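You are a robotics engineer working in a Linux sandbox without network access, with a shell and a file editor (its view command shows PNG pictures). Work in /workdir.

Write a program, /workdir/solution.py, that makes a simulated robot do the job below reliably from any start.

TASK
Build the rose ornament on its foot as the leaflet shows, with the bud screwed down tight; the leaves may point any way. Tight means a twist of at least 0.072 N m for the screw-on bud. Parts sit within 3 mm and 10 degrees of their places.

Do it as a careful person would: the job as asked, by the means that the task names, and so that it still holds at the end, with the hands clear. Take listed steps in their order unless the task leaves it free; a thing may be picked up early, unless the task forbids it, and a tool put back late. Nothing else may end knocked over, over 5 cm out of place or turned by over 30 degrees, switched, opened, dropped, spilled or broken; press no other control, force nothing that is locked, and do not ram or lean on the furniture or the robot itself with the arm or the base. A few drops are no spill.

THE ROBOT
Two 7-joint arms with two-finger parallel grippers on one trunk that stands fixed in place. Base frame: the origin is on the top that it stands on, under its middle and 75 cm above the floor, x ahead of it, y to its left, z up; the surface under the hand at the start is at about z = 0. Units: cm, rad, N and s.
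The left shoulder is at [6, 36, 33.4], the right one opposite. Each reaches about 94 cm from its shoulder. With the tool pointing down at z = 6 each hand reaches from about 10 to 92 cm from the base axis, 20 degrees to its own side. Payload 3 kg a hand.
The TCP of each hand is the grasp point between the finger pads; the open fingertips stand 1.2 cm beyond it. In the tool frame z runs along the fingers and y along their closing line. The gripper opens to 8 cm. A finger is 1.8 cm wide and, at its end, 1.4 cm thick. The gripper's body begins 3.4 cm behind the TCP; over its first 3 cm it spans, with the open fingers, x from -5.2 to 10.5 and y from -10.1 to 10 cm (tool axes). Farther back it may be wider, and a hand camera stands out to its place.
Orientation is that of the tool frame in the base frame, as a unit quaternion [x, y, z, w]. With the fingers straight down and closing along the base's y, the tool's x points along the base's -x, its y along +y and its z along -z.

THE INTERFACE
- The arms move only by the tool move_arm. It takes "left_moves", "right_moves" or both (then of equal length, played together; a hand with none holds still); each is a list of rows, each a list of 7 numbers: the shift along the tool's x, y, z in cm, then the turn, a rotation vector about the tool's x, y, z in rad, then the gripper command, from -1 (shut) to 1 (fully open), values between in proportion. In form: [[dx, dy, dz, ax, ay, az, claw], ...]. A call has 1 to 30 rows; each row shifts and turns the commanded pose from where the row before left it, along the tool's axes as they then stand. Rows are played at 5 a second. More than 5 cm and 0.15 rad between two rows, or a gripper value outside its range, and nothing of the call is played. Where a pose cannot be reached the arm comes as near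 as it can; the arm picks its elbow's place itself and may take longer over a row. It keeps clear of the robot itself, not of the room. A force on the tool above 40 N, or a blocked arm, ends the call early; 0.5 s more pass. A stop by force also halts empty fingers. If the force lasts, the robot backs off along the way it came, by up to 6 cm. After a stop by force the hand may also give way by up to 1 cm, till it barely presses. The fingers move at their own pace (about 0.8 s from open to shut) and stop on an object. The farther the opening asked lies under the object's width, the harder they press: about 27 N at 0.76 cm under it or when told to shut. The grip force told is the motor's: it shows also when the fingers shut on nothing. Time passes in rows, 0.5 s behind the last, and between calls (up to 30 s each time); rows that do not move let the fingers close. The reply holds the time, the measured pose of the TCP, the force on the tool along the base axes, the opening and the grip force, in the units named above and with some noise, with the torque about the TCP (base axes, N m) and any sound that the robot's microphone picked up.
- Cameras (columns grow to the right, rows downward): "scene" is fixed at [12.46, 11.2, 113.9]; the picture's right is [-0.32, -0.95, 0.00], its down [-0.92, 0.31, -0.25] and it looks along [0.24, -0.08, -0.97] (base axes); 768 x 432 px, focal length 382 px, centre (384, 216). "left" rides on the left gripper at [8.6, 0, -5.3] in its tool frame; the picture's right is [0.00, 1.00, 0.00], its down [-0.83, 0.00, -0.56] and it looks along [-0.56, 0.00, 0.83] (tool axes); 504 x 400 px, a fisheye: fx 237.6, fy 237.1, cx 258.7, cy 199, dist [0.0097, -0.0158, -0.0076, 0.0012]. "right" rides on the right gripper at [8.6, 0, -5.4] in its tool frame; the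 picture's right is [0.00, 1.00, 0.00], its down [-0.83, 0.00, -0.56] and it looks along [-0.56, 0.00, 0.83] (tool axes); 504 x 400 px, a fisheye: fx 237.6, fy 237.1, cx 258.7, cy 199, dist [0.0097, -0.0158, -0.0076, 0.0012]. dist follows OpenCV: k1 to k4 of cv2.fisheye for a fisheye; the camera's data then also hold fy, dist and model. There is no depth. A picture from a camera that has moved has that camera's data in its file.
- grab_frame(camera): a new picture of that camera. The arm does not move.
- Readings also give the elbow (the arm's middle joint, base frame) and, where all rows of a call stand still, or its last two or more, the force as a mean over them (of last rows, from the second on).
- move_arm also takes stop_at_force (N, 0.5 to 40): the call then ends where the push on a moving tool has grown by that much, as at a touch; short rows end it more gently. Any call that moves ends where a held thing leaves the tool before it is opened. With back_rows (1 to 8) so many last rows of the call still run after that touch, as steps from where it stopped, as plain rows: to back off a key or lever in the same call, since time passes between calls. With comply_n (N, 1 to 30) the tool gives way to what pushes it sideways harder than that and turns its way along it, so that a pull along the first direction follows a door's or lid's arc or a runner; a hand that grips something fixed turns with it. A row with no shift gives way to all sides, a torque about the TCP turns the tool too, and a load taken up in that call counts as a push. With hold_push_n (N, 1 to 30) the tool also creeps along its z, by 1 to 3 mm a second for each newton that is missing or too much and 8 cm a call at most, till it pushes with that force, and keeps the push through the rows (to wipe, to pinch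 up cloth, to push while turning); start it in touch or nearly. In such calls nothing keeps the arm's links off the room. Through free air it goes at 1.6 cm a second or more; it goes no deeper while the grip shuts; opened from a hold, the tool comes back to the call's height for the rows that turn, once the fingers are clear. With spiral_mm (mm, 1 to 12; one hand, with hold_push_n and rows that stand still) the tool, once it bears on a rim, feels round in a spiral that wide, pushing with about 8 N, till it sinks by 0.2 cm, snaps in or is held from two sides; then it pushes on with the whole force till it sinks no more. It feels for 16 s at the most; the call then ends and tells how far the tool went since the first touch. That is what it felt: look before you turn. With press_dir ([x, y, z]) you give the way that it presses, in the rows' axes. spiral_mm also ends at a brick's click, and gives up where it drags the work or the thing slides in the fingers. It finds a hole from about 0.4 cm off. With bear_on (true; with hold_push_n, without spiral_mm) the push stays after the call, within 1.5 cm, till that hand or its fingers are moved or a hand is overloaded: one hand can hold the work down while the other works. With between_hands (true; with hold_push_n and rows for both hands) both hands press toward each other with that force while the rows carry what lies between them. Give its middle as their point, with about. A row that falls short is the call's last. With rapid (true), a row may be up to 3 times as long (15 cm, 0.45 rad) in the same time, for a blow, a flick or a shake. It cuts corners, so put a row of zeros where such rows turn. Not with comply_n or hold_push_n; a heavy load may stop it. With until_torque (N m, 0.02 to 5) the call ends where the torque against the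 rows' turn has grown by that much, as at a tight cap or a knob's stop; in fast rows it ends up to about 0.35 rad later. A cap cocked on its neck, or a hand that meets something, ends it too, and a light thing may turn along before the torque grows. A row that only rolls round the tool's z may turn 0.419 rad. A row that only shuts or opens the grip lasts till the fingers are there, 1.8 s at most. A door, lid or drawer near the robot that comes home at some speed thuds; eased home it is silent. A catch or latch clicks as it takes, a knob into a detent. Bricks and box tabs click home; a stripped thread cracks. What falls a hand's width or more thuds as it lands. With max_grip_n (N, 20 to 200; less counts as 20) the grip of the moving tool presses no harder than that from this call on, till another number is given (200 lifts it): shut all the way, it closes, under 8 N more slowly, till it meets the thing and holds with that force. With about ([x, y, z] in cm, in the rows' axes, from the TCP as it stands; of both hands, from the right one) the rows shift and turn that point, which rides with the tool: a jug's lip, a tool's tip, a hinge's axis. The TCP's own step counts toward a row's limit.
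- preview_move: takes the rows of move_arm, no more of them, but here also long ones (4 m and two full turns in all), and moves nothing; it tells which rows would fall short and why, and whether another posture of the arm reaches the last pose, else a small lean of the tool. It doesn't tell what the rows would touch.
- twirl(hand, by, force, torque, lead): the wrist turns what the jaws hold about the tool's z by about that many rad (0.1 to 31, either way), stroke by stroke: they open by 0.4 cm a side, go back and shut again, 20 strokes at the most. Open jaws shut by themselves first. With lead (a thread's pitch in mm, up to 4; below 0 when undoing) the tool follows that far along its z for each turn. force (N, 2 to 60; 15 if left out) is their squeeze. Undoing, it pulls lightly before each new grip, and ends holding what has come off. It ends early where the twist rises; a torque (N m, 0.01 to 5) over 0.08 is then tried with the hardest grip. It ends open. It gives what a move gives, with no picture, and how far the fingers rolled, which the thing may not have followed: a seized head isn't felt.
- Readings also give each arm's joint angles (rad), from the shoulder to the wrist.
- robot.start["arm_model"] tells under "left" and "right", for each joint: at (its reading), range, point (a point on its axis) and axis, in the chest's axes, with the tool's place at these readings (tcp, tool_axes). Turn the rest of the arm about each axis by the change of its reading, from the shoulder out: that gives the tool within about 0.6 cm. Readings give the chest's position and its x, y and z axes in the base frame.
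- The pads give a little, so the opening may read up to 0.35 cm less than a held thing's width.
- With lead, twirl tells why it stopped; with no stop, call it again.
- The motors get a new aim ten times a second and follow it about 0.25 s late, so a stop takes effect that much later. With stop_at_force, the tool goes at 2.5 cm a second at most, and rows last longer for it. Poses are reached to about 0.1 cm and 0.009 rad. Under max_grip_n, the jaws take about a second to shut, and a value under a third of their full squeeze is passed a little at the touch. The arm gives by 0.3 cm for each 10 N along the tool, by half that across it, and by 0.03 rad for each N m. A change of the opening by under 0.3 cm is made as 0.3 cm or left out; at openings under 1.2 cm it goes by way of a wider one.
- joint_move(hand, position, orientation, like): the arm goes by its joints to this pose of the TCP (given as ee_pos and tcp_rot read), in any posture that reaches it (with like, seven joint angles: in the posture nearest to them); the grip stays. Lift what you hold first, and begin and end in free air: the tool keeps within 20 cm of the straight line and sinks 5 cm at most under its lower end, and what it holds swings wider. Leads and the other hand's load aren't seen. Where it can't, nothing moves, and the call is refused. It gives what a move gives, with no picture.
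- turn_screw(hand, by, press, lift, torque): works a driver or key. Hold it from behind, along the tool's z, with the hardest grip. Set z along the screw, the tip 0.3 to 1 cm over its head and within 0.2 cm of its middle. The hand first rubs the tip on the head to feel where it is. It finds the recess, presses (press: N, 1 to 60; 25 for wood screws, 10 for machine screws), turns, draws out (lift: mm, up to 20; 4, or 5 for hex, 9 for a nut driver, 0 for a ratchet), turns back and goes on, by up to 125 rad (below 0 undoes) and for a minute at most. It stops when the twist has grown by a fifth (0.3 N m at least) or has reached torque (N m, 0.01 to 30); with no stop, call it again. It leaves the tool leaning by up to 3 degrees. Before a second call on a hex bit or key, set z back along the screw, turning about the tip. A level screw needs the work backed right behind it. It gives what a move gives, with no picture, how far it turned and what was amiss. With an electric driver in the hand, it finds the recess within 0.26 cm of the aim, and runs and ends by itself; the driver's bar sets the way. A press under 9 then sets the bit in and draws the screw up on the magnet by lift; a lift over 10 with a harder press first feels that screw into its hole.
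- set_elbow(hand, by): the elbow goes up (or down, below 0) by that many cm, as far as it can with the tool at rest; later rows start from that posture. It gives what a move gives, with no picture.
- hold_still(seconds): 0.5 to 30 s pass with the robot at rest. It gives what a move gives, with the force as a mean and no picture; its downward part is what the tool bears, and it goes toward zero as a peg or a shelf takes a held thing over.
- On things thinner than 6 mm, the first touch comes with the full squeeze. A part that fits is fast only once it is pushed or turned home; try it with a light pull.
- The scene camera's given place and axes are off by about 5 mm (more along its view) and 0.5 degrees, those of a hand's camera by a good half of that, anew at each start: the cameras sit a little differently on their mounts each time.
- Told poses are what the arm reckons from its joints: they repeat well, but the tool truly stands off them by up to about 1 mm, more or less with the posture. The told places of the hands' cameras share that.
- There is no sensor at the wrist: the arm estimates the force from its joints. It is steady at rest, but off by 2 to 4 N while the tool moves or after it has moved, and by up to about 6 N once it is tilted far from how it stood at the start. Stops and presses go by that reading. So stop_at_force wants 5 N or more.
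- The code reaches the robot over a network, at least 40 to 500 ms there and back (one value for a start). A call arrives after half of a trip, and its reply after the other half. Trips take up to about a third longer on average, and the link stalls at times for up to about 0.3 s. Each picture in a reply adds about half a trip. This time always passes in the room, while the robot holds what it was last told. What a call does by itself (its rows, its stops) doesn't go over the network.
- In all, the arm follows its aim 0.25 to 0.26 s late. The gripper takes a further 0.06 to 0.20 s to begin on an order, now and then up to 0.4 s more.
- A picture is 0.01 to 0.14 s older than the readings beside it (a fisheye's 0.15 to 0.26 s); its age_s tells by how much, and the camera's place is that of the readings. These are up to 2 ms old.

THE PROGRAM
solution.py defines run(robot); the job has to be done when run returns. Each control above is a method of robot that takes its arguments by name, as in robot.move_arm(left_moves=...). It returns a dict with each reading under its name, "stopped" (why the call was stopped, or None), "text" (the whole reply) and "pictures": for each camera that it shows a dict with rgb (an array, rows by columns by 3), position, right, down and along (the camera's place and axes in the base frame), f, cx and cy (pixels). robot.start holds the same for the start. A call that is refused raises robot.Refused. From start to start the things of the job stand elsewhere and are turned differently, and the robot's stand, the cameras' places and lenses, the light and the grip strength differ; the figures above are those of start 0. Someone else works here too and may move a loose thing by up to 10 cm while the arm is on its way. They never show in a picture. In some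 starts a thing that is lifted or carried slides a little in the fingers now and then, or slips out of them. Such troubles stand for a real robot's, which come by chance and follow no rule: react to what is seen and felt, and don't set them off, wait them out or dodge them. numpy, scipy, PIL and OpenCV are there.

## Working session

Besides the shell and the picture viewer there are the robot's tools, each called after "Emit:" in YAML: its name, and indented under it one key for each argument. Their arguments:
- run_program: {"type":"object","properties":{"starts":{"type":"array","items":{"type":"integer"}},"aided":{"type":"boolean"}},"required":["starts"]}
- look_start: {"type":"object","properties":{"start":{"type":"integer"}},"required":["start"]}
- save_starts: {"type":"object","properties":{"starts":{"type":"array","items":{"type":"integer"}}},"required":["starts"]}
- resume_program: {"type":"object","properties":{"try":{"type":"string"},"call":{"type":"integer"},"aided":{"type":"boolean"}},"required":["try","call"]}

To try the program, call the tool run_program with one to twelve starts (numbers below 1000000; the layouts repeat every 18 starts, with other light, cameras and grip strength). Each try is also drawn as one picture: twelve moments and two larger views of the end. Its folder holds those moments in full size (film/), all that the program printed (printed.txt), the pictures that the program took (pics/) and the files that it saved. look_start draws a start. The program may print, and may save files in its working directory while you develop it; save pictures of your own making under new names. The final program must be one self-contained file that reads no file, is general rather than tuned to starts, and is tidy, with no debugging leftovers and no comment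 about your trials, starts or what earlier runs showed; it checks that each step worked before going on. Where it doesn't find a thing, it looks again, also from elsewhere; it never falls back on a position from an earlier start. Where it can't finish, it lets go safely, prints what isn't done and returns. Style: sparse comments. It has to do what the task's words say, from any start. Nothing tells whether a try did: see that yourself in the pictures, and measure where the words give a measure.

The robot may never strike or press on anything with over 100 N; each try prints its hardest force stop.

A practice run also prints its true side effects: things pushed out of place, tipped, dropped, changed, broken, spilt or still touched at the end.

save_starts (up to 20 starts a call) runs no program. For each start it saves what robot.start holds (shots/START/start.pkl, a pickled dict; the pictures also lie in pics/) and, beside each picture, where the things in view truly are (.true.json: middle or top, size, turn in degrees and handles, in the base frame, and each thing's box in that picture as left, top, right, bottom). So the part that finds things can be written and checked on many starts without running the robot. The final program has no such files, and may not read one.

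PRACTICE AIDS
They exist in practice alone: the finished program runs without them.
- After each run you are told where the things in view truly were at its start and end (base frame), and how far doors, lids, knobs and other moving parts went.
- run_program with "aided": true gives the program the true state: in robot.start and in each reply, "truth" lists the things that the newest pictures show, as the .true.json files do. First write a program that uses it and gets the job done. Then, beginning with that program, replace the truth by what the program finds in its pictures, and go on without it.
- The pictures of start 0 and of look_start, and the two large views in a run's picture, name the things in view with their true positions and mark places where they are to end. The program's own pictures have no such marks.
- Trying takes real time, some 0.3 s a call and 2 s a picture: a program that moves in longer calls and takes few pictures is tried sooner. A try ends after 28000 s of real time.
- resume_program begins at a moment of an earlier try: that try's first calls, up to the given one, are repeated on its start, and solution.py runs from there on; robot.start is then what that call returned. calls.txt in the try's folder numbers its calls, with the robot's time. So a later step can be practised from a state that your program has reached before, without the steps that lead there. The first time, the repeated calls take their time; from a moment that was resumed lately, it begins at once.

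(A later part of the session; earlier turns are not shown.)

```bash
cd /workdir && cat src/i_grasp.py src/h_survey.py; cat lg2.sh lg.sh
```

```text
DOWN = np.diag([-1.0, 1, -1])
# The hand behind its fingers, as boxes in the tool's axes: palm, the box on its back, camera, bracket and wrist.
HAND = np.array([[[-2.1, -10.3, -7], [2.1, 10.3, -3.6]], [[-3.1, -10.2, -12], [3.1, 10.2, -6]],
                 [[-5.4, -2, -8.5], [-2, 2, -4.5]], [[7.2, -1.9, -8.4], [11.1, 1.9, -4.8]],
                 [[2, -1, -10], [8, 1, -6.3]], [[-6, -9, -16], [6, 9, -11]], [[-5, -5, -26], [5, 5, -13]]])
ROUNDING = np.array([0.1, 0.1, 0.1, 0.1, 1.1, 2, 0.2, 1, 0.5, 2, 4], np.float32)

# The tool's pose in the part's axes, the opening before, the reading when shut, how much speaks against it,
# and how the part's axes change as it is taken.
Grasp = namedtuple("Grasp", "kind tool opening width cost sweep", defaults=[np.eye(4)])


def hand_gaps(tool, opening, points):
    """The gaps between the hand and those of the points that are near it."""
    low, high = np.concatenate([finger_boxes(opening)[::2], HAND]).transpose(1, 0, 2)[..., None].astype(np.float32)
    local = ((points - tool[:3, 3]) @ tool[:3, :3]).astype(np.float32)
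    local[:, 1] = np.abs(local[:, 1])
    local = local[((local > (-9, -1, -27)) & (local < (14, 13.5, 4))).all(1)].T
    outside = np.maximum(np.maximum(low - local, local - high) + ROUNDING[:, None, None], 0)
    return (np.sqrt((outside ** 2).sum(1)) - ROUNDING[:, None]).min(0)


def hand_gap(tools, opening, points):
    """The least gap between the hand at each of the poses and the points."""
    return np.reshape([hand_gaps(tool, opening, points).min(initial=3) for tool in tools.reshape(-1, 4, 4)], tools.shape[:-2])


def crowding(tools, opening, solids, clutter):
    """What speaks against the hand passing the poses. Clutter is seen too large, so its rim may be entered."""
    room, inside = 3, 0
    for tool in tools:
        room = hand_gaps(tool, opening, solids).min(initial=room)
        if room < 0.2 or (inside := max(inside, np.maximum(0, 0.5 - hand_gaps(tool, opening, clutter)).sum())) > 25:
            return np.inf
    return max(0, 1.5 - room) ** 2 + 0.1 * (3 - room) ** 2 + math.sqrt(inside)


def hand_points(opening):
    boxes = np.concatenate([finger_boxes(opening), HAND])
    return np.concatenate([np.stack(np.meshgrid(*np.linspace(*box, 12).T), -1).reshape(-1, 3) for box in boxes])


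def hand_bottom(tools, opening):
    boxes = np.concatenate([finger_boxes(opening), HAND])
    up = tools[..., None, 2, :3]
    return tools[..., 2, 3] + np.minimum(boxes[:, 0] * up, boxes[:, 1] * up).sum(-1).min(-1)


def round_grasps(ways, turns, opening, width):
    """Grasps across a round body; each way is a height, the tool's tilt from the body's axis, and a cost."""
    return [Grasp((height, tilt), pose(rot(turn * DEG * Z) @ DOWN @ rot(tilt * DEG * Y), height * Z), opening, width, cost)
            for height, tilt, cost in ways for turn in turns]


def petal_pinches(name, lean, phase, shy):
    (radius, height), _ = wall(WALLS[name], 0.88)
    z = np.array([-math.sin(lean * DEG), 0, -math.cos(lean * DEG)])
    grasps = []
    for side, (swing, back, cost) in itertools.product((1, -1), ((0, shy, 0), (18, 0.85, 1), (-18, 0.85, 1))):
        tool = pose(frame(z, side * X) @ rot(swing * DEG * Y), (radius, 0, height) - back * z)
        grasps += [Grasp((side, swing), pose(rot((phase + k * FIFTH) * Z)) @ tool, 1.7, 0.45, cost) for k in range(5)]
    return grasps


def blade_pinches():
    """Grasps from the edge on one of the collar's leaves."""
    grasps = []
    for edge, side, turn, swing in itertools.product((1, -1), (1, -1), (0, math.pi), (0, 50)):
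        z = heading(edge * (90 + swing) * DEG)
        tool = pose(frame(z, side * np.array([-0.06, 0, 1])), (4.4, 0, 1.76) - 0.3 * z * [0, 1, 0])
        grasps.append(Grasp((edge, side, swing), pose(rot(turn * Z)) @ tool, 2.2, 0.25, 1 + swing / 50))
    return grasps


def sepal_pairs():
    """Grasps across two neighbouring sepals, whose outer edges run side by side."""
    grasps = []
    for side, tilt, k in itertools.product((1, -1), (0, 22, -22), range(5)):
        tool = pose(frame(-Z, side * Y) @ rot(tilt * DEG * Y), (2.55, 0, 1.12))
        grasps.append(Grasp((side, tilt), pose(rot(k * FIFTH * Z)) @ backed(tool, 0.7 if tilt else 0.4), 6.2, 4.6, abs(tilt) / 60))
    return grasps


def sweeps(name, T, count=40000):
    """Rough grasps of a round part at T, askew and off its middle, which the jaws set right. The plainest come first."""
    shape, width, lying = SHAPES[name], GRASPS[name][0].width, abs(T[2, 2]) < 0.7
    middle, axis = middle_of(name, T), T[:3, 2]
    skew, roll, pitch, along, aside = np.random.default_rng(0).uniform(-1, 1, (5, count)) * np.array(
        [[0.6 if lying else math.pi], [0.25 if lying else 0.42], [1.1], [lying * (shape.middle[2] - 0.9)], [1.5]])
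    yaw = math.atan2(axis[1], axis[0]) + skew + math.pi * np.arange(count)
    turns = rot(yaw[:, None] * Z) @ DOWN @ rot(roll[:, None] * X) @ rot(pitch[:, None] * Y)
    needed = width + 0.8 + 2 * abs(turns[:, :, 1] @ axis)
    aside = np.clip(aside, -1, 1) * (8 - needed) / 2
    costs = 1 + 0.4 * abs(aside) * (1 + abs(along)) + 0.2 * along ** 2 + 2 * abs(roll) + 1.5 * lying * abs(skew)
    for i in costs.argsort():
        y = turns[i, :, 1]
        by = aside[i] * unit(y * [1, 1, 0])
        tool = pose(turns[i], middle + by + along[i] * axis + (not lying) * (shape.middle[2] - 0.4) * Z)
        swept = pose(frame(axis - (axis @ y) * y, T[:3, 1]), middle + by) @ pose(None, -shape.middle)
        yield Grasp("sweep", inv(T) @ tool, min(needed[i] + 2 * abs(aside[i]) + 0.4, 8), width, costs[i], inv(T) @ swept)


def touches(count=30000):
    """Poses of the open hand with the lowest corner of one fingertip at the origin. The most upright come first."""
    rng = np.random.default_rng(0)
    yaw, roll, pitch = rng.uniform((0, 0.17, 0.2), (math.pi, 1.1, 0.85), (count, 3)).T * rng.choice((1, -1), (3, count))
    turns = rot(yaw[:, None] * Z) @ DOWN @ rot(roll[:, None] * X) @ rot(pitch[:, None] * Y)
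    turns = turns[turns[:, 2, 2].argsort()]
    corners = 1.2 * Z - [0.9, 5.45, 0] * np.sign(turns[:, 2])
    return np.array([pose(turn, -turn @ corner) for turn, corner in zip(turns, corners) if turn[2, 2] < -0.43])


ROUND = range(0, 360, 15)
GRASPS = {
    "long sleeve": round_grasps([(3.1, 0, 0.3), (3.0, 25, 0.2), (3.0, 38, 0.1), (2.9, 50, 0), (2.6, 70, 0), (2.4, 90, 0),
                                 (3.0, -25, 0.4), (2.6, -50, 0.4)], ROUND, 3.8, 2.2)
    + round_grasps([(3.85, 58, 0.8), (3.95, -39, 0.8)], range(0, 360, 6), 3.4, 2.2),
    "leaf collar": round_grasps([(1.5, 0, 0.1), (1.6, 25, 0.1), (2.1, 42, 0.6), (1.6, -25, 0.3)], (0, 180), 4.0, 2.45)
    + round_grasps([(1.6, 0, 0.3), (1.9, 25, 0.5), (2.0, 45, 0.6), (1.9, -25, 0.6)], (-15, 15, 165, 195), 4.0, 2.45)
    + round_grasps([(1.8, 0, 0.9), (2.1, 25, 1), (2.0, 45, 1), (2.1, -25, 1)], (-28, 28, 152, 208), 3.8, 2.45)
    + round_grasps([(0.2, 180, 0.2), (0.1, 155, 0)], (-15, 0, 15, 165, 180, 195), 4.0, 2.45)
    + blade_pinches(),
    "short sleeve": round_grasps([(2.0, 0, 0.1), (1.9, 25, 0.1), (2.0, 38, 0.1), (1.9, 50, 0.1), (1.5, 70, 0), (1.3, 90, 0),
                                  (1.9, -25, 0.3), (1.5, -50, 0.4)], ROUND, 3.8, 2.2)
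    + round_grasps([(2.4, 58, 0.7), (2.4, -33, 0.7)], range(0, 360, 6), 3.4, 2.2),
    "sepal star": sepal_pairs() + round_grasps([(-0.45, 180, 0), (-0.55, 155, 0.5)], ROUND, 4.6, 3.0),
    "large cup": petal_pinches("large cup", 31, 0, 0.7),
    "medium cup": petal_pinches("medium cup", 22, FIFTH / 2, 0.7)
    + round_grasps([(0.8, 180, 0), (0.6, 155, 0.5)], ROUND, 8.0, 7.2),
    "small cup": petal_pinches("small cup", 12, 0, 0.85) + round_grasps([(1.2, 180, 0), (1.0, 155, 0.3)], ROUND, 7.2, 5.2),
    "bud": round_grasps([(4.6, 0, 0), (4.6, 25, 0), (4.2, 50, 0), (4.2, 60, 0.1), (4.5, 70, 0), (4.6, -25, 0),
                         (4.6, -45, 0.5), (3.2, 90, 0), (3.2, -90, 0), (3.2, -70, 0.2), (2.8, 110, 0.2), (2.4, 130, 0.5),
                         (1.4, 180, 0.5)], ROUND, 5.0, 3.1)
    + [Grasp("ends", pose(frame(-heading(turn * DEG), side * Z), 3.14 * Z), 7.8, 6.15, 0.8)
       for turn in (0, 25, -25, 50, -50) for side in (1, -1)],
}


def plain_grasps(name):
    """A part's grasps; a sleeve may be taken end for end."""
    flip = pose(rot(math.pi * X), 2 * SHAPES[name].middle)
    return GRASPS[name] + [grasp._replace(tool=flip @ grasp.tool, sweep=flip) for grasp in GRASPS[name] if "sleeve" in name]


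CELL = 0.4


def lying_ways(name):
    """The ways in which a part may rest on the table: for each, how usual it is and its turns about the vertical."""
    fold = SHAPES[name].fold
    about_axis = np.arange(0, 2 * math.pi / fold, (24 if name in WALLS else 12) * DEG) if fold else [0.0]
    round_table = np.arange(0, 2 * math.pi if fold else math.pi, 18 * DEG)
    ways = [(0.0, 0, about_axis)]
    if name in WALLS:
        ways += [(0.1, 65, round_table), (0.1, 180, about_axis)]
    elif name == "leaf collar":
        ways += [(0.02, 90, round_table), (0.06, 180, about_axis)]
    elif name == "sepal star":
        ways += [(0.06, 180, about_axis)]
    elif name != "foot":
        ways += [(0.0, 90, round_table)]
    return [(odd, [rot(yaw * Z) @ rot(tilt * DEG * X) for yaw in yaws]) for odd, tilt, yaws in ways]


def middle_of(name, T):
    return apply(T, [SHAPES[name].middle])[0]


def doubts(refuted, name, T):
    """How often the part has been sought there in vain."""
    return sum(n == name and np.linalg.norm(place - middle_of(name, T)) < 1.5 for n, place in refuted)


def best_rest(name, T, views, reaches, hiding=()):
    """Settles a part from each of the turns about the vertical that look alike from afar."""
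    shape, lying = SHAPES[name], abs(T[2, 2]) < 0.7
    yaws = (-24, 0, 24) if name in WALLS else (0, 45, 90, 135) if lying and name == "short sleeve" else (0,)
    starts = [nudged(T, shape.middle, np.array([0, 0, 0, 0, 0, yaw * DEG])) for yaw in yaws]
    return max((settle(shape, start, views, reaches, hiding) for start in starts), key=first)


class Survey:
    """What a set of views from above tells about the things on the table."""

    def __init__(self, views):
        self.views = views
        self.cells = lattice((-4, 74), (-70, 70), (0.2, 7.4), CELL)
        colours = ("green", "pink", "white", "wood")
        votes = np.zeros(self.cells.shape[:3] + (4,), np.float32)
        for view in views:
            masks = np.stack([view.mask(colour) for colour in colours], -1) * view.open_pixels()[..., None]
            votes += sample(masks, view.project(self.cells))
        doubt = votes.sum(-1) * 0.25 + votes[..., 3] * 1.5 + 0.25
        self.hull = {colour: votes[..., i] / (0.75 * votes[..., i] + doubt) for i, colour in enumerate(colours[:3])}

    def guesses(self, name):
        """Poses in which the part would fill cells of its colour and have none round it."""
        shape = SHAPES[name]
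        hull = np.pad(self.hull[KINDS.get(shape.colour, shape.colour)], ((22, 22), (22, 22), (0, 16)))
        near = np.argwhere(ndimage.maximum_filter(hull.max(2), 3) > 0.55)
        near = near[((near >= 22) & (near < np.array(hull.shape[:2]) - 22)).all(1)]
        if not len(near):
            return []
        strides = np.array([hull.shape[1] * hull.shape[2], hull.shape[2], 1])
        around = lattice((-8.4, 8.5), (-8.4, 8.5), (0, 0.1), CELL).reshape(-1, 3)
        found = []
        for odd, turns in lying_ways(name):
            scores, poses = [], []
            for turn in turns:
                T = pose(turn, -turn @ shape.middle)
                T[2, 3] += 0.6 * (name != "foot") - apply(T, shape.cloud)[:, 2].min()
                cloud = apply(T, shape.cloud)
                apart, nearest = cKDTree(cloud[:, :2]).query(around[:, :2])
                ring = (around + cloud[nearest] * Z)[(apart > 0.7) & (apart < 1.2)]
                means = []
                for points in (cloud, ring):
                    points = points[::1 + len(points) // 70]
                    offsets = np.round((points - 0.2 * Z) / CELL).astype(int) @ strides
                    means.append(hull.ravel()[(near @ strides[:2])[:, None] + offsets].mean(1))
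                scores.append(means[0] - means[1] - odd)
                poses.append(T)
            scores, places = np.array(scores), self.cells[near[:, 0] - 22, near[:, 1] - 22, 0] * [1, 1, 0]
            for _ in range(7):
                i, k = np.unravel_index(scores.argmax(), scores.shape)
                found.append((scores[i, k], odd, shifted(poses[i], places[k])))
                scores[:, np.linalg.norm(places - places[k], axis=1) < 3] = -1
        top = max(score for score, _, _ in found)
        return [guess for guess in found if guess[0] > max(0.3, top - 0.25)]

    def nearest_views(self, point, count=4):
        seeing = [view for view in self.views if view.sees(point[None], 0.5)[0]]
        return sorted(seeing, key=lambda view: np.linalg.norm(view.eye - point))[:count * (len(seeing) > 1)]

    def find(self, names, hiding, refuted):
        """For each named part that is seen, the poses that it may have there, the likeliest first."""
        ranked, places, ways = [], [], {}
        for i, name in enumerate(names):
            for _, odd, T in self.guesses(name):
                score, T = best_rest(name, T, self.nearest_views(middle_of(name, T)), (5, 3, 2, 2), hiding)
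                ranked.append((score - odd / 2 - 0.1 * doubts(refuted, name, T), i, middle_of(name, T), odd, T))
        merits = np.zeros((len(names), len(ranked)))
        for score, i, middle, odd, T in sorted(ranked, key=first, reverse=True):
            k = next((k for k, place in enumerate(places) if np.linalg.norm(place - middle) < 2.2), len(places))
            places += [middle] * (k == len(places))
            merits[i, k] = max(merits[i, k], score - 0.56)
            ways.setdefault((i, k), []).append((odd, T))
        return {names[i]: ways[i, k] for i, k in zip(*linear_sum_assignment(-merits)) if merits[i, k] > 0}

    def uneven(self):
        """Places where the table's top is not plain: the edges of boards, and whatever lies there."""
        places = lattice((20, 68), (-58, 59), (0.4, 0.5), 1.0)[:, :, 0]
        flat = places.reshape(-1, 3)
        seen = np.ma.masked_array([sample(tints(view.rgb) - view.table_tint, view.project(flat)) for view in self.views])
        seen[~np.array([view.sees(flat, 0.5) for view in self.views])] = np.ma.masked
        tint = np.ma.median(seen, 0).filled(9).reshape(places.shape[:2] + (2,))
        return places[(ndimage.morphological_gradient(tint, (3, 3, 1)).max(-1) > 0.06) | (tint[..., 0] > 8)]

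    def clutter(self, known):
        """Points in whatever stands on the table, apart from the known points."""
        cells = lattice((-6, 84), (-78, 78), (1.5, 34), 1.0)
        free, hidden = np.zeros((2,) + cells.shape[:3], np.float32)
        for view in self.views:
            grey = np.log(view.smooth.sum(-1) + 60)
            plain = cv2.morphologyEx(grey, cv2.MORPH_GRADIENT, np.ones((3, 3))) < 0.15
            table = cv2.erode((plain & (view.mask("wood") > 0.5)).astype(np.float32), np.ones((5, 5)))
            depth = view.depth_of(known)
            shown = depth * cv2.dilate(view.mask("pink") + view.mask("green"), np.ones((7, 7))).round().clip(0, 1)
            maps = np.stack([table, depth == 0, shown], -1) * view.open_pixels()[..., None]
            table, uncovered, shown = np.moveaxis(sample(maps, view.project(cells)), -1, 0)
            free += table + (np.linalg.norm(cells - view.eye, axis=-1) < shown - 1)
            hidden += uncovered
        unexplained = (hidden > 1.5) | (cKDTree(known).query(cells, distance_upper_bound=4)[0] > 4)
        filled = (free < 0.5) & unexplained
        return cells[ndimage.binary_dilation(np.logical_and.accumulate(filled, axis=2), iterations=2, mask=filled)]
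for d in runs/$1*; do echo "== $d"; grep -h "^DROP\|^Trouble\|^Runtime\|^The rose\|^Not done\|Error\|^ONSTEM.*a[sb]" $d/log.txt | grep -v "Trouble: dropped\|raise Runt" | cut -c1-130 | uniq -c | cut -c6-; done
for r in runs/$1*; do echo "== $r thread-retries: $(grep -ac 'in_hand<thread' $r/log.txt) refused: $(grep -ac REFUSED $r/log.txt) $(grep -a '^END' $r/log.txt | cut -c1-22)"; grep -an "^Trouble\|^shift\|^screw\|^Not\|^The\|Error\|heard\|leant\|hardest\|blocked" $r/log.txt | sed 's/ F\[.*\] w/ w/' | cut -c1-140; done
```

```bash
cd /workdir && cat src/d_rig.py src/e_shape.py
```

```text
MAST = np.array([[-2 - 0.2 * z, 0, z] for z in range(4, 110, 5)])


def joint_span(a, b):
    """How far two postures are apart; the wrist's joints count less."""
    return (np.abs(a - b) * [1, 1, 1, 1, 0.7, 0.7, 0.3]).max(-1)


class Trouble(Exception):
    """A step did not go as planned."""


class Rig:
    """The robot's two arms: readings, plain moves, and planned travel among what has been seen."""

    def __init__(self, robot):
        self.robot = robot
        self.reading = robot.start
        self.arms = {hand: Arm(robot.start, hand) for hand in HANDS}
        self.claw = dict.fromkeys(HANDS, 1.0)
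        self.load = dict.fromkeys(HANDS)
        self.table_tint = dict.fromkeys(HANDS)
        self.camera = {hand: inv(self.tool(hand)) @ told_pose(robot.start["pictures"][hand]) for hand in HANDS}
        self.obstacles = cKDTree([[0, 0, -50]])
        self.unreached = {hand: [] for hand in HANDS}

    def tool(self, hand):
        return pose(Rotation.from_quat(self.reading[hand + "_tcp_rot"]).as_matrix(), self.reading[hand + "_ee_pos"])

    def joints(self, hand):
        return np.array(self.reading[hand + "_joint angles"])

    def opening(self, hand):
        return self.reading[hand + "_grip_width"]

    def view(self, hand, reply):
        return View(reply["pictures"][hand], self.tool(hand), self.opening(hand), self.camera[hand], self.table_tint[hand])

    def pause(self):
        self.reading = self.robot.hold_still(seconds=0.5)

    def look(self, hand):
        self.pause()
        return self.view(hand, self.robot.grab_frame(camera=hand))

    def calibrate(self, hand, views):
        """Learns the camera's mount and the table's colour from views with open fingers."""
        places = lattice((14, 56), (-54, 54), (0, 1), 1).reshape(-1, 3)
        self.table_tint[hand] = commonest(np.concatenate(
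            [sample(tints(view.rgb), view.project(places[view.sees(places, 0.5)])) for view in views]))
        mount = mount_from_pads(views)
        self.camera[hand] = self.camera[hand] @ mount
        for view in views:
            view.T, view.table_tint = view.T @ mount, self.table_tint[hand]

    def play(self, hand, rows, **options):
        rows = [[float(v) for v in row] for row in rows]
        for i in range(0, len(rows), 30):
            self.reading = self.robot.move_arm(**{hand + "_moves": rows[i:i + 30]}, **options)
            if self.reading["stopped"]:
                return False
        return True

    def rows(self, hand, way, step):
        here, rows = self.tool(hand), []
        for goal in way:
            far, turn = gap(here, goal)
            n = max(1, math.ceil(far / step), math.ceil(turn / min(0.14, 0.05 * step + 0.02)))
            poses = [blend(here, goal, i / n) for i in range(n + 1)]
            for a, b in zip(poses, poses[1:]):
                d = inv(a) @ b
                rows.append([*d[:3, 3], *rotvec(d[:3, :3]), self.claw[hand]])
            here = goal
        return rows

    def line(self, hand, *way, step=3.0, **options):
        """Straight through the given poses. True if the last one was reached."""
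        done = self.play(hand, self.rows(hand, way, step), **options)
        far, turn = gap(self.tool(hand), way[-1])
        return done and far < 0.5 and turn < 0.05

    def jaws(self, hand, opening, **options):
        self.claw[hand] = float(np.clip(opening / 4 - 1, -1, 1))
        self.play(hand, [[0] * 6 + [self.claw[hand]]], **options)
        return self.opening(hand)

    def roll(self, hand, angle):
        """Rolls the tool about its z until the wrist's last joint reads the angle."""
        arm = self.arms[hand]
        by = (angle - self.joints(hand)[6]) * (arm.axis[6] @ arm.tool[:3, 2])
        self.line(hand, *(self.tool(hand) @ pose(rot(share * by * Z)) for share in (0.33, 0.67, 1)))

    def clearance(self, hand, q, beside=None, near_work=False):
        """The least gap of each posture to the table, what stands on it, and the robot with its other arm beside."""
        arm, twin = self.arms[hand], self.arms[other(hand)]
        balls, radius, link = arm.balls(q), arm.radius, arm.link
        if self.load[hand] is not None and not near_work:
            load = self.load[hand]
            balls = np.concatenate([balls, apply(arm.tool_at(q), load)], 1)
            radius, link = np.append(radius, np.full(len(load), 1.0)), np.append(link, np.full(len(load), 7))

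        def between(a, ra, b, rb):
            return (np.linalg.norm(a[:, :, None] - b[:, None], axis=-1) - ra[:, None] - rb).min((1, 2))

        far, near, moving = link >= 6, link <= 2, link >= 2
        others = twin.balls(self.joints(other(hand)) if beside is None else beside)
        base, links, wrist = (-1.5, 1.5, 0) if near_work else (0.5, 4.2, 3)
        gaps = [between(balls[:, far], radius[far], balls[:, near], (radius + base * (link == 0))[near])]
        gaps.append(between(balls[:, moving], (radius + wrist * (link == 6))[moving],
                            others, twin.radius + np.where(twin.link == 0, base, links)))
        gaps.append(between(balls[:, moving], radius[moving], MAST[None], np.full(len(MAST), 5.0)))
        outer = (link >= 3) & (link < 8 - near_work)
        gaps.append((balls[:, outer, 2] - radius[outer]).min(1) - 1)
        gaps.append((self.obstacles.query(balls[:, outer], distance_upper_bound=15)[0] - radius[outer]).min(1))
        return np.min(gaps, 0)

    def working_room(self, hand, q):
        return self.clearance(hand, q, self.rest(other(hand)), near_work=True)

    def follow(self, hand, q, way):
        """The postures that the arm passes when it goes from q straight through the poses."""
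        arm, passed, good = self.arms[hand], [], np.ones(len(q), bool)
        for goals in way:
            q, found = arm.solve(goals, q, rounds=7, relax=False)
            good &= found
            passed.append(q)
        return np.stack(passed, 1), good

    def stops(self, hand, ends):
        """Postures by which a way between two others may lead, and what speaks against each."""
        arm, rng = self.arms[hand], np.random.default_rng(0)
        stops = [ends, [self.rest(hand, ends[:, 6].mean())]]
        for q, T in zip(ends, arm.tool_at(ends)):
            out = unit((T[:3, 3] - arm.shoulder) * [1, 1, 0])
            tries = np.array([shifted(T, max(4, z - T[2, 3]) * Z + r * out) for z in (20, 32, 42) for r in (-10, 0, 10)])
            stops.append(arm.solve(tries, np.tile(q, (len(tries), 1)), rounds=20, relax=False)[0])
        chance = [q + rng.normal(0, spread, (40, 7)) for q, spread in zip([*ends, ends.mean(0)], (0.2, 0.2, 0.5))]
        stops, chance = np.concatenate(stops), np.clip(np.concatenate(chance), arm.low + 0.1, arm.high - 0.1)
        return np.concatenate([stops, chance]), np.repeat([0.2, 1.0], [len(stops), len(chance)])

    def route(self, hand, goal, barred=()):
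        """The stops on a short and clear way to the posture, or None."""
        ends = np.array([self.joints(hand), goal])
        spare = self.clearance(hand, ends) - 0.3

        def clear(q):
            good = self.clearance(hand, q) >= np.minimum(1.5, (spare + 4 * joint_span(q[:, None], ends)).min(1))
            return np.all([good] + [joint_span(q, middle) > reach for middle, reach in barred], 0)

        def free(a, b):
            return clear(np.linspace(a, b, 3 + int(np.abs(b - a).max() / 0.06))).all()

        if free(*ends):
            return [goal]
        stops, cost = self.stops(hand, ends)
        good = clear(stops) | (np.arange(len(stops)) < 2)
        stops, checked = stops[good], set()
        lengths = joint_span(stops[:, None], stops) + cost[good]
        for _ in range(400):
            far, before = dijkstra(lengths, indices=0, return_predecessors=True)
            if not np.isfinite(far[1]):
                break
            way = [1]
            while way[0] != 0:
                way.insert(0, before[way[0]])
            for leg in set(zip(way, way[1:])) - checked:
                checked.add(leg)
                if not free(*stops[list(leg)]):
                    lengths[leg] = np.inf
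            if np.isfinite(lengths[way[:-1], way[1:]]).all():
                return stops[way[1:]]
        return None

    def rest(self, hand, roll=None):
        return np.array([0.0, -0.7, 0, 1.8, 0, 1.4, self.joints(hand)[6] if roll is None else roll])

    def swing(self, hand, q):
        T = self.arms[hand].tool_at(q)[0]
        self.reading = self.robot.joint_move(hand=hand, position=T[:3, 3].tolist(), like=q.tolist(),
                                             orientation=Rotation.from_matrix(T[:3, :3]).as_quat().tolist())
        if self.reading["stopped"]:
            raise Trouble("the %s arm was stopped: %s" % (hand, self.reading["stopped"]))

    def reach(self, hand, goal):
        """By the joints to a posture, on a way that is clear. False if there is none."""
        barred = []
        while len(barred) < 3 and (way := self.route(hand, goal, barred)) is not None:
            try:
                for stop in way:
                    here = self.joints(hand)
                    for q in np.linspace(here, stop, math.ceil(joint_span(here, stop) / 0.7 + 1e-6) + 1)[1:]:
                        self.swing(hand, q)
                return True
            except self.robot.Refused:
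                barred.append(((self.joints(hand) + q) / 2, 0.3 * joint_span(self.joints(hand), q)))
        self.unreached[hand].append(goal)
        return False

    def travel(self, hand, goal):
        if not self.reach(hand, goal):
            raise Trouble("there is no clear way for the %s arm" % hand)

    def resting(self, hand):
        return np.abs(self.joints(hand) - self.rest(hand)).max() < 0.25

    def use(self, hand):
        """Gives this hand the room: the other one goes to rest."""
        if not self.resting(other(hand)):
            self.travel(other(hand), self.rest(other(hand)))

    def aim(self, hand, target, eye, ahead):
        """The tool's pose with which its camera, at eye, has the target in the middle and the fingers ahead."""
        return pose(frame(np.subtract(target, eye), ahead), eye) @ inv(self.camera[hand])

    def effort(self, hand, q, least=0.5):
        """What speaks against each posture: strained joints, little room, a long way or none."""
        room = self.clearance(hand, q, self.rest(other(hand)))
        cost = self.arms[hand].strain(q) + 0.15 * joint_span(q, self.joints(hand)) + np.interp(room, (0, 3, 5.5), (1.5, 0.5, 0))
        cost += sum(4 * (joint_span(q, goal) < 0.3) for goal in self.unreached[hand])
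        return np.where(room > least, cost, np.inf)


KINDS = {"crimson": "pink"}


def lathe(profile, sides=20, bore=None):
    """A surface of revolution from (radius, z) points; those within bore become a pentagon's flats."""
    angle = np.linspace(0, 2 * math.pi, sides + 1)
    rings = []
    for r, z in profile:
        if bore is not None and r <= bore:
            side = np.floor(angle / FIFTH + 1e-9)
            share = (angle / FIFTH - side)[:, None]
            a, b = (np.column_stack([np.cos(k * FIFTH), np.sin(k * FIFTH)]) for k in (side, side + 1))
            ring = r / math.cos(FIFTH / 2) * (a + share * (b - a))
        else:
            ring = r * np.column_stack([np.cos(angle), np.sin(angle)])
        rings.append(np.column_stack([ring, np.full(sides + 1, z)]))
    return np.array(rings)


def tube(outer, inner, height, keyed=False):
    return lathe([(inner, 0), (outer, 0), (outer, height), (inner, height), (inner, 0)], 20, inner if keyed else None)


def leaf(reach, widths, heights, sag, thickness):
    """A leaf along x, as a flat tube round its midrib."""
    across = np.array([0, 0.6, 1, 1, 0.6, 0, -0.6, -1, -1, -0.6, 0])
    lower = np.array([0, 0, 0, 1, 1, 1, 1, 1, 0, 0, 0])
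    x = np.linspace(*reach, len(widths))[:, None]
    y = np.array(widths)[:, None] * across
    z = np.polyval(np.polyfit(np.linspace(*reach, len(heights)), heights, len(heights) - 1), x)
    return np.stack(np.broadcast_arrays(x, y, z - sag * y * y - thickness * lower), -1)[:, ::-1]


def wall(curve, t):
    """Points (radius, z) and outward normals on a cup's wall, a cubic Bezier curve."""
    c, t = np.reshape(curve, (4, 2)), np.asarray(t, float)[..., None]
    point = (1 - t) ** 3 * c[0] + 3 * t * (1 - t) ** 2 * c[1] + 3 * t * t * (1 - t) * c[2] + t ** 3 * c[3]
    along = unit((1 - t) ** 2 * (c[1] - c[0]) + 2 * t * (1 - t) * (c[2] - c[1]) + t * t * (c[3] - c[2]))
    return point, along[..., ::-1] * [1, -1]


def petal(curve, outline, cupping, spiral, thickness):
    """A petal along x: up its outer face and down its inner one."""
    v = np.array([-1, -0.88, -0.66, -0.35, 0, 0.35, 0.66, 0.88, 1])
    top = np.array([*outline[::-1], 1, *outline])
    t = np.array([0, 0.25, 0.45, 0.65, 0.83, 1, 1, 0.83, 0.65, 0.45, 0.25, 0])[:, None] * top
    point, normal = wall(curve, t)
    point = point + normal * (thickness * np.repeat([0.5, -0.5], 6))[:, None, None]
    radius = point[..., 0] + t * (spiral * v - cupping * v * v)
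    angle = v * (FIFTH / 2 + 0.02)
    return np.stack([radius * np.cos(angle), radius * np.sin(angle), point[..., 1]], -1)


def round_about(patch, count, start=0.0):
    return [patch @ rot((start + 2 * math.pi * k / count) * Z).T for k in range(count)]


class Shape:
    """A triangle mesh made of grids of points, with the edges that a camera can see on it."""

    def __init__(self, patches, colour, fold=0):
        self.patches, self.colour, self.fold = patches, colour, fold
        points, faces = [], []
        for patch in patches:
            flat = patch.reshape(-1, 3)
            same = np.array([min(near) for near in cKDTree(flat).query_ball_point(flat, 1e-6)])
            index = (same + sum(map(len, points))).reshape(patch.shape[:2])
            a, b, c, d = index[:-1, :-1], index[:-1, 1:], index[1:, 1:], index[1:, :-1]
            faces += [np.stack(corners, -1).reshape(-1, 3) for corners in ((a, b, c), (a, c, d))]
            points.append(flat)
        self.points, faces = np.concatenate(points), np.concatenate(faces)
        corner = self.points[faces]
        normals = np.cross(corner[:, 1] - corner[:, 0], corner[:, 2] - corner[:, 0])
        area = np.linalg.norm(normals, axis=1) / 2
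        self.faces, self.normals, area = faces[area > 1e-7], unit(normals[area > 1e-7]), area[area > 1e-7]
        sides = {}
        for i, face in enumerate(self.faces.tolist()):
            for k in range(3):
                sides.setdefault(tuple(sorted((face[k], face[k - 1]))), []).append(i)
        ends = np.array([edge for edge, both in sides.items() if len(both) == 2])
        pairs = np.array([both for both in sides.values() if len(both) == 2])
        bend = np.einsum("ij,ij->i", self.normals[pairs[:, 0]], self.normals[pairs[:, 1]])
        ends, pairs, bend = (a[bend < 0.99999] for a in (ends, pairs, bend))
        length = np.linalg.norm(self.points[ends[:, 0]] - self.points[ends[:, 1]], axis=1)
        cuts = np.maximum(1, np.round(length / 0.3)).astype(int)
        which = np.repeat(np.arange(len(ends)), cuts)
        self.ends, self.pairs, self.sharp = ends[which], pairs[which], bend[which] < 0.2
        self.share = np.concatenate([(np.arange(n) + 0.5) / n for n in cuts])[:, None]
        self.length = (length / cuts)[which]
        self.marks = self.marks_on(self.points)
        self.telling = (np.hypot(*self.marks[:, :2].T) > 0.9) | (colour is None)
        self.along = unit(self.points[self.ends[:, 1]] - self.points[self.ends[:, 0]])
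        self.middle = np.array([0, 0, (self.points[:, 2].min() + self.points[:, 2].max()) / 2])
        self.radius = np.linalg.norm(self.points - self.middle, axis=1).max()
        rng = np.random.default_rng(0)
        picked = rng.choice(len(area), int(40 * area.sum()), p=area / area.sum())
        cloud = np.einsum("nk,nkj->nj", rng.dirichlet([1, 1, 1], len(picked)), self.points[self.faces[picked]])
        cloud = np.concatenate([self.marks[self.sharp], cloud])
        self.cloud = cloud[np.sort(np.unique(np.round(cloud / 0.3), axis=0, return_index=True)[1])]

    def marks_on(self, points):
        return points[self.ends[:, 0]] * (1 - self.share) + points[self.ends[:, 1]] * self.share

    def meets(self, T, eye, rays):
        toward = apply(T, [self.middle])[0] - eye
        return bool((np.linalg.norm(np.cross(rays, toward), axis=1) < self.radius).any())

    def depth(self, eye, rays):
        """How far each ray from the eye goes till it meets the shape."""
        corner = self.points[self.faces] - eye
        height = np.einsum("ij,ij->i", corner[:, 0], self.normals)
        front = height < 0
        corner, rays = corner[front].astype(np.float32), rays.astype(np.float32)
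        hit = np.ones((len(rays), len(corner)), bool)
        for k in range(3):
            hit &= rays @ np.cross(corner[:, k], corner[:, k - 1] - corner[:, k]).T >= 0
        ray, face = np.nonzero(hit)
        out = np.full(len(rays), np.inf)
        slope = np.einsum("ij,ij->i", rays[ray], self.normals[front][face])
        np.minimum.at(out, ray, height[front][face] / np.minimum(slope, -1e-9))
        return out

    def edges(self, view, T, inner, hiding=()):
        """The marks on visible edges: their pixels and normals, which of them have to show, how much each
        should stand against another colour, and their weights. Close by, finer edges count and colours less."""
        eye = apply(inv(T), [view.eye])[0]
        close = inner and np.linalg.norm(eye - self.middle) < 16
        facing = np.einsum("nkj,nj->nk", self.normals[self.pairs], eye - self.marks) > 0
        rim = facing[:, 0] != facing[:, 1]
        index = np.flatnonzero(rim | (self.sharp & facing[:, 0]) if inner else rim)
        points = apply(T, self.marks[index])
        seen = view.sees(points) & (self.telling[index] | close)
        index, points = index[seen], points[seen]
        pixels = view.project(points)
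        tangent = (view.project(points + 0.01 * self.along[index] @ T[:3, :3].T) - pixels) / 0.01
        normal = unit(tangent[:, ::-1] * [1, -1])
        faces = self.faces[self.pairs[index, facing[index, 1].astype(int)]]
        toward = view.project(apply(T, self.points[faces].mean(1))) - pixels
        normal *= -np.sign(np.einsum("ij,ij->i", normal, toward))[:, None]
        rays = view.rays(pixels + 0.6 * normal)
        far = np.linalg.norm(points - view.eye, axis=1)
        behind = self.depth(eye, rays @ T[:3, :3]) - far
        outline = np.isinf(behind)
        keep = outline | (behind > np.where(rim[index], 0.4, -0.15)) if inner else outline.copy()
        contrast = outline.copy()
        for shape, U in hiding:
            if not shape.meets(U, view.eye, rays):
                continue
            beyond = shape.depth(apply(inv(U), [view.eye])[0], rays @ U[:3, :3]) - far
            keep &= beyond > -0.15
            contrast &= np.isinf(beyond) | (KINDS.get(shape.colour, shape.colour) != KINDS.get(self.colour, self.colour))
        weight = np.minimum(1, np.linalg.norm(tangent, axis=1) * self.length[index] / 4)
        keep &= (weight > 0.03) & (contrast | inner)
        due = (outline | (rim[index] & close)) * np.where(contrast | close, 1, 0.4)
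        return index[keep], pixels[keep], normal[keep], due[keep], contrast[keep] * (0.6 if close else 1), weight[keep]
```

```bash
cd /workdir && for s in 177 176; do echo "=== $s"; awk '/^DROP bud/{p=1} p' runs/051_start$s/log.txt | grep -v "fit_ornament\|YAW" | cut -c1-190 | head -70; done
```

```text
=== 177
DROP bud [ 1.08  0.75 21.41]
Trouble: dropped
recover []  t=1217 call 635 cpu 362
on_stem ['bud']  t=1219 call 636 cpu 362
   fit#212 on_stem<locate bud v[119] 0.12 moved 0.03/0.2 err [-2.72 -1.02  0.09] tilt 0/68
   fit#213 on_stem<locate bud v[119] 0.14 moved 0.05/0.2 err [-2.73 -1.02  0.9 ] tilt 0/68
   fit#215 on_stem<locate bud v[119, 120] 0.16 moved 0.01/0.5 err [-2.72 -1.02  0.13] tilt 0/68
   fit#216 on_stem<locate bud v[119, 120] 0.14 moved 0.02/0.3 err [-2.73 -1.02  0.87] tilt 0/68
   fit#218 on_stem<locate bud v[119, 120, 121] 0.17 moved 0.02/0.5 err [-2.73 -1.01  0.1 ] tilt 0/68
   fit#219 on_stem<locate bud v[119, 120, 121] 0.16 moved 0.12/0.5 err [-2.72 -1.01  0.97] tilt 0/68
   fit#221 on_stem<locate bud v[119, 120, 121, 122] 0.22 moved 0.02/0.3 err [-2.73 -1.01  0.1 ] tilt 0/68
   fit#222 on_stem<locate bud v[119, 120, 121, 122] 0.19 moved 0.16/0.4 err [-2.73 -1.01  1.01] tilt 0/68
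   fit#224 search<on_stem bud v[119, 120, 121, 122, 123] 0.80 moved 0.21/13.5 err [-0.19 -0.06 -0.02] tilt 111/68
   fit#225 search<on_stem bud v[119, 120, 121, 122, 123] 0.57 moved 1.33/24.4 err [-0.68 -0.3  -0.23] tilt 114/68
   fit#226 search<on_stem bud v[119, 120, 121, 122, 123] 0.85 moved 1.69/21.5 err [0.02 0.03 0.06] tilt 69/68
   fit#227 search<on_stem bud v[119, 120, 121, 122, 123] 0.85 moved 1.47/30.4 err [0.02 0.03 0.06] tilt 69/68
   fit#228 search<on_stem bud v[119, 120, 121, 122, 123] 0.79 moved 0.56/12.7 err [-0.19 -0.06 -0.03] tilt 111/68
   fit#229 search<on_stem bud v[119, 120, 121, 122, 123] 0.86 moved 1.22/13.1 err [0.01 0.03 0.05] tilt 69/68
   fit#230 search<on_stem bud v[119, 120, 121, 122, 123] 0.85 moved 0.93/12.4 err [0.01 0.03 0.05] tilt 69/68
   fit#231 search<on_stem bud v[119, 120, 121, 122, 123] 0.79 moved 0.17/11.6 err [-0.19 -0.06 -0.03] tilt 111/68
   fit#232 search<on_stem bud v[119, 120, 121, 122, 123] 0.85 moved 0.99/10.6 err [0.01 0.03 0.06] tilt 69/68
   fit#233 search<on_stem bud v[119, 120, 121, 122, 123] 0.80 moved 0.16/8.5 err [-0.19 -0.06 -0.03] tilt 111/68
   fit#234 search<on_stem bud v[119, 120, 121, 122, 123] 0.82 moved 1.84/23.4 err [0.01 0.03 0.05] tilt 70/68
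   fit#235 search<on_stem bud v[119, 120, 121, 122, 123] 0.86 moved 0.59/6.7 err [0.01 0.03 0.05] tilt 69/68
ONSTEM bud askew truth [ 2.72  1.02 19.3 ] 68
The bud lies askew on the ornament.
take_off ['bud']  t=0 call 654 cpu 375
shift ['bud']  t=0 call 654 cpu 375
plan_shift ['bud']  t=0 call 654 cpu 375
  -> right (4.5, 70) rest [29.04 27.09  2.05] axis [ 0.94 -0.35 -0.  ]
take bud: right kind (4.5, 70) sweep 0.0/0.00 lift [0. 0. 8.] q [ 0.94 -0.33 -0.    2.47 -0.12  1.05 -2.53]
   fit#236 confirm<grip bud v[124] 0.00 moved 0.00/0.0 err [0.01 0.03 0.05] tilt 69/68
Trouble: the bud has been moved
recover []  t=0 call 659 cpu 407
on_stem ['bud']  t=1295 call 661 cpu 407
   fit#238 on_stem<locate bud v[125] 0.14 moved 0.02/0.2 err [-2.72 -1.02  0.1 ] tilt 0/68
   fit#239 on_stem<locate bud v[125] 0.12 moved 0.08/0.0 err [-2.73 -1.02  0.93] tilt 0/68
   fit#241 on_stem<locate bud v[125, 126] 0.15 moved 0.00/0.4 err [-2.72 -1.02  0.12] tilt 0/68
   fit#242 on_stem<locate bud v[125, 126] 0.15 moved 0.02/0.4 err [-2.72 -1.02  0.87] tilt 0/68
   fit#244 on_stem<locate bud v[125, 126, 127] 0.20 moved 0.01/0.6 err [-2.72 -1.01  0.11] tilt 0/68
   fit#245 on_stem<locate bud v[125, 126, 127] 0.17 moved 0.02/0.3 err [-2.73 -1.01  0.87] tilt 0/68
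   fit#247 on_stem<locate bud v[125, 126, 127, 128] 0.25 moved 0.03/0.6 err [-2.72 -1.01  0.09] tilt 0/68
   fit#248 on_stem<locate bud v[125, 126, 127, 128] 0.21 moved 0.01/0.1 err [-2.73 -1.01  0.86] tilt 0/68
   fit#250 search<on_stem bud v[125, 126, 127, 128, 129] 0.78 moved 1.84/25.5 err [-0.2  -0.06 -0.02] tilt 112/68
   fit#251 search<on_stem bud v[125, 126, 127, 128, 129] 0.61 moved 1.10/15.0 err [-0.02  0.04  0.33] tilt 78/68
   fit#252 search<on_stem bud v[125, 126, 127, 128, 129] 0.77 moved 0.91/27.9 err [-0.18 -0.06  0.  ] tilt 109/68
   fit#253 search<on_stem bud v[125, 126, 127, 128, 129] 0.79 moved 0.21/13.6 err [-0.17 -0.05 -0.02] tilt 110/68
   fit#254 search<on_stem bud v[125, 126, 127, 128, 129] 0.80 moved 0.73/18.0 err [-0.18 -0.05 -0.02] tilt 111/68
   fit#255 search<on_stem bud v[125, 126, 127, 128, 129] 0.81 moved 1.34/14.8 err [0.04 0.04 0.09] tilt 69/68
   fit#256 search<on_stem bud v[125, 126, 127, 128, 129] 0.79 moved 0.21/11.9 err [-0.17 -0.05 -0.01] tilt 110/68
   fit#257 search<on_stem bud v[125, 126, 127, 128, 129] 0.78 moved 0.51/11.7 err [-0.2  -0.05 -0.03] tilt 112/68
   fit#258 search<on_stem bud v[125, 126, 127, 128, 129] 0.82 moved 0.94/15.2 err [0.04 0.04 0.09] tilt 69/68
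   fit#259 search<on_stem bud v[125, 126, 127, 128, 129] 0.81 moved 0.95/11.1 err [0.04 0.04 0.09] tilt 69/68
   fit#260 search<on_stem bud v[125, 126, 127, 128, 129] 0.81 moved 0.56/6.8 err [0.04 0.04 0.09] tilt 69/68
   fit#261 search<on_stem bud v[125, 126, 127, 128, 129] 0.80 moved 0.18/17.1 err [-0.18 -0.05 -0.03] tilt 111/68
ONSTEM bud askew truth [ 2.72  1.02 19.3 ] 68
The bud lies askew on the ornament.
take_off ['bud']  t=0 call 678 cpu 419
shift ['bud']  t=0 call 678 cpu 419
plan_shift ['bud']  t=0 call 678 cpu 419
  -> right (4.5, 70) rest [29.05 27.1   2.07] axis [ 0.94 -0.35 -0.  ]
take bud: right kind (4.5, 70) sweep 0.0/0.00 lift [0. 0. 8.] q [ 0.85 -0.4  -0.    2.56  0.13  0.93 -2.84]
   fit#262 confirm<grip bud v[130] 0.00 moved 0.00/0.0 err [0.04 0.04 0.09] tilt 69/68
Trouble: the bud has been moved
recover []  t=0 call 683 cpu 445
on_stem ['bud']  t=1366 call 685 cpu 445
   fit#264 on_stem<locate bud v[131] 0.13 moved 0.09/0.1 err [-2.72 -1.02  0.03] tilt 0/68
   fit#265 on_stem<locate bud v[131] 0.10 moved 0.01/0.2 err [-2.72 -1.02  0.84] tilt 0/68
   fit#267 on_stem<locate bud v[131, 132] 0.24 moved 0.07/0.2 err [-2.73 -1.    0.05] tilt 0/68
   fit#268 on_stem<locate bud v[131, 132] 0.20 moved 0.01/0.4 err [-2.73 -1.01  0.85] tilt 0/68
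=== 176
DROP bud [ 0.77  1.3  21.6 ]
Trouble: dropped
recover []  t=1286 call 644 cpu 361
on_stem ['bud']  t=1287 call 645 cpu 361
   fit#254 on_stem<locate bud v[124] 0.06 moved 0.01/0.0 err [-2.5  -1.28  0.11] tilt 0/56
   fit#255 on_stem<locate bud v[124] 0.07 moved 0.01/0.0 err [-2.5  -1.29  0.86] tilt 0/56
   fit#257 on_stem<locate bud v[124, 125] 0.12 moved 0.04/0.2 err [-2.5  -1.29  0.16] tilt 0/56
   fit#258 on_stem<locate bud v[124, 125] 0.12 moved 0.01/0.6 err [-2.5  -1.29  0.85] tilt 0/56
   fit#260 on_stem<locate bud v[124, 125, 126] 0.14 moved 0.03/0.3 err [-2.5  -1.27  0.09] tilt 0/56
   fit#261 on_stem<locate bud v[124, 125, 126] 0.13 moved 0.14/0.9 err [-2.5  -1.28  0.71] tilt 0/56
   fit#263 on_stem<locate bud v[124, 125, 126, 127] 0.19 moved 0.01/0.2 err [-2.51 -1.27  0.11] tilt 0/56
   fit#264 on_stem<locate bud v[124, 125, 126, 127] 0.18 moved 0.08/0.8 err [-2.51 -1.28  0.77] tilt 0/56
   fit#266 search<on_stem bud v[124, 125, 126, 127, 128] 0.77 moved 0.77/23.3 err [-0.13 -0.02 -0.04] tilt 122/56
   fit#267 search<on_stem bud v[124, 125, 126, 127, 128] 0.87 moved 0.96/9.9 err [0.07 0.1  0.04] tilt 57/56
   fit#268 search<on_stem bud v[124, 125, 126, 127, 128] 0.48 moved 1.37/14.9 err [-0.33  0.17  0.54] tilt 79/56
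   fit#269 search<on_stem bud v[124, 125, 126, 127, 128] 0.86 moved 0.66/11.5 err [-0.08 -0.02 -0.08] tilt 123/56
   fit#270 search<on_stem bud v[124, 125, 126, 127, 128] 0.64 moved 1.31/21.2 err [ 0.08 -0.09  0.22] tilt 67/56
   fit#271 search<on_stem bud v[124, 125, 126, 127, 128] 0.87 moved 0.92/8.6 err [0.07 0.1  0.04] tilt 57/56
   fit#272 search<on_stem bud v[124, 125, 126, 127, 128] 0.79 moved 0.61/18.8 err [-0.08  0.06 -0.15] tilt 126/56
   fit#273 search<on_stem bud v[124, 125, 126, 127, 128] 0.87 moved 1.04/12.0 err [0.07 0.1  0.04] tilt 57/56
   fit#274 search<on_stem bud v[124, 125, 126, 127, 128] 0.64 moved 0.16/4.2 err [-0.09 -0.43  0.33] tilt 110/56
   fit#275 search<on_stem bud v[124, 125, 126, 127, 128] 0.87 moved 0.40/7.6 err [-0.09 -0.02 -0.08] tilt 124/56
   fit#276 search<on_stem bud v[124, 125, 126, 127, 128] 0.87 moved 1.34/23.9 err [0.07 0.11 0.05] tilt 57/56
   fit#277 search<on_stem bud v[124, 125, 126, 127, 128] 0.87 moved 0.52/13.8 err [-0.09 -0.02 -0.08] tilt 124/56
ONSTEM bud askew truth [ 2.5   1.28 19.3 ] 56
The bud lies askew on the ornament.
take_off ['bud']  t=0 call 663 cpu 373
shift ['bud']  t=0 call 663 cpu 373
plan_shift ['bud']  t=0 call 663 cpu 373
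plan_drag ['bud']  t=0 call 663 cpu 402
Trouble: there is no way to get at the bud
recover []  t=0 call 663 cpu 402
on_stem ['bud']  t=1352 call 664 cpu 402
   fit#279 on_stem<locate bud v[129] 0.21 moved 0.07/0.0 err [-2.5  -1.28  0.19] tilt 0/56
   fit#280 on_stem<locate bud v[129] 0.17 moved 0.01/0.1 err [-2.5  -1.28  0.86] tilt 0/56
   fit#282 on_stem<locate bud v[129, 130] 0.20 moved 0.03/0.1 err [-2.5  -1.28  0.1 ] tilt 0/56
   fit#283 on_stem<locate bud v[129, 130] 0.15 moved 0.07/0.5 err [-2.51 -1.28  0.91] tilt 0/56
   fit#285 on_stem<locate bud v[129, 130, 131] 0.18 moved 0.05/0.4 err [-2.5  -1.27  0.07] tilt 0/56
   fit#286 on_stem<locate bud v[129, 130, 131] 0.16 moved 0.12/0.6 err [-2.5  -1.27  0.73] tilt 0/56
   fit#288 on_stem<locate bud v[129, 130, 131, 132] 0.23 moved 0.05/0.5 err [-2.5  -1.26  0.08] tilt 0/56
   fit#289 on_stem<locate bud v[129, 130, 131, 132] 0.23 moved 0.07/0.1 err [-2.51 -1.26  0.78] tilt 0/56
   fit#291 search<on_stem bud v[129, 130, 131, 132, 133] 0.84 moved 0.50/22.6 err [-0.1  -0.05 -0.09] tilt 123/56
   fit#292 search<on_stem bud v[129, 130, 131, 132, 133] 0.76 moved 0.60/19.2 err [-0.08  0.02 -0.15] tilt 126/56
   fit#293 search<on_stem bud v[129, 130, 131, 132, 133] 0.84 moved 1.02/30.9 err [-0.1  -0.05 -0.09] tilt 123/56
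   fit#294 search<on_stem bud v[129, 130, 131, 132, 133] 0.84 moved 0.91/19.2 err [-0.09 -0.05 -0.1 ] tilt 123/56
   fit#295 search<on_stem bud v[129, 130, 131, 132, 133] 0.84 moved 0.88/9.8 err [0.08 0.1  0.04] tilt 56/56
   fit#296 search<on_stem bud v[129, 130, 131, 132, 133] 0.82 moved 1.98/28.1 err [0.06 0.09 0.02] tilt 58/56
   fit#297 search<on_stem bud v[129, 130, 131, 132, 133] 0.84 moved 0.88/11.4 err [-0.1  -0.05 -0.09] tilt 123/56
   fit#298 search<on_stem bud v[129, 130, 131, 132, 133] 0.84 moved 0.72/12.6 err [0.08 0.1  0.04] tilt 56/56
   fit#299 search<on_stem bud v[129, 130, 131, 132, 133] 0.70 moved 0.23/17.5 err [-0.1  -0.13  0.03] tilt 118/56
   fit#300 search<on_stem bud v[129, 130, 131, 132, 133] 0.85 moved 0.42/9.7 err [-0.1  -0.05 -0.1 ] tilt 123/56
   fit#301 search<on_stem bud v[129, 130, 131, 132, 133] 0.84 moved 1.36/15.8 err [0.08 0.1  0.04] tilt 56/56
   fit#302 search<on_stem bud v[129, 130, 131, 132, 133] 0.85 moved 0.47/16.1 err [-0.1  -0.05 -0.09] tilt 123/56
ONSTEM bud askew truth [ 2.5   1.28 19.3 ] 56
The bud lies askew on the ornament.
take_off ['bud']  t=0 call 680 cpu 415
shift ['bud']  t=0 call 680 cpu 415
plan_shift ['bud']  t=0 call 680 cpu 415
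plan_drag ['bud']  t=0 call 680 cpu 450
Trouble: there is no way to get at the bud
recover []  t=0 call 680 cpu 450
on_stem ['bud']  t=1413 call 681 cpu 450
   fit#304 on_stem<locate bud v[134] 0.14 moved 0.05/0.3 err [-2.5  -1.28  0.07] tilt 0/56
   fit#305 on_stem<locate bud v[134] 0.17 moved 0.14/0.1 err [-2.5  -1.28  0.99] tilt 0/56
   fit#307 on_stem<locate bud v[134, 135] 0.19 moved 0.02/0.1 err [-2.5  -1.27  0.14] tilt 0/56
   fit#308 on_stem<locate bud v[134, 135] 0.16 moved 0.12/0.1 err [-2.5  -1.28  0.97] tilt 0/56
   fit#310 on_stem<locate bud v[134, 135, 136] 0.19 moved 0.02/0.5 err [-2.5  -1.27  0.1 ] tilt 0/56
   fit#311 on_stem<locate bud v[134, 135, 136] 0.16 moved 0.06/1.0 err [-2.5  -1.28  0.91] tilt 0/56
   fit#313 on_stem<locate bud v[134, 135, 136, 137] 0.24 moved 0.02/0.7 err [-2.5  -1.27  0.1 ] tilt 0/56
   fit#314 on_stem<locate bud v[134, 135, 136, 137] 0.21 moved 0.07/0.7 err [-2.51 -1.28  0.92] tilt 0/56
```

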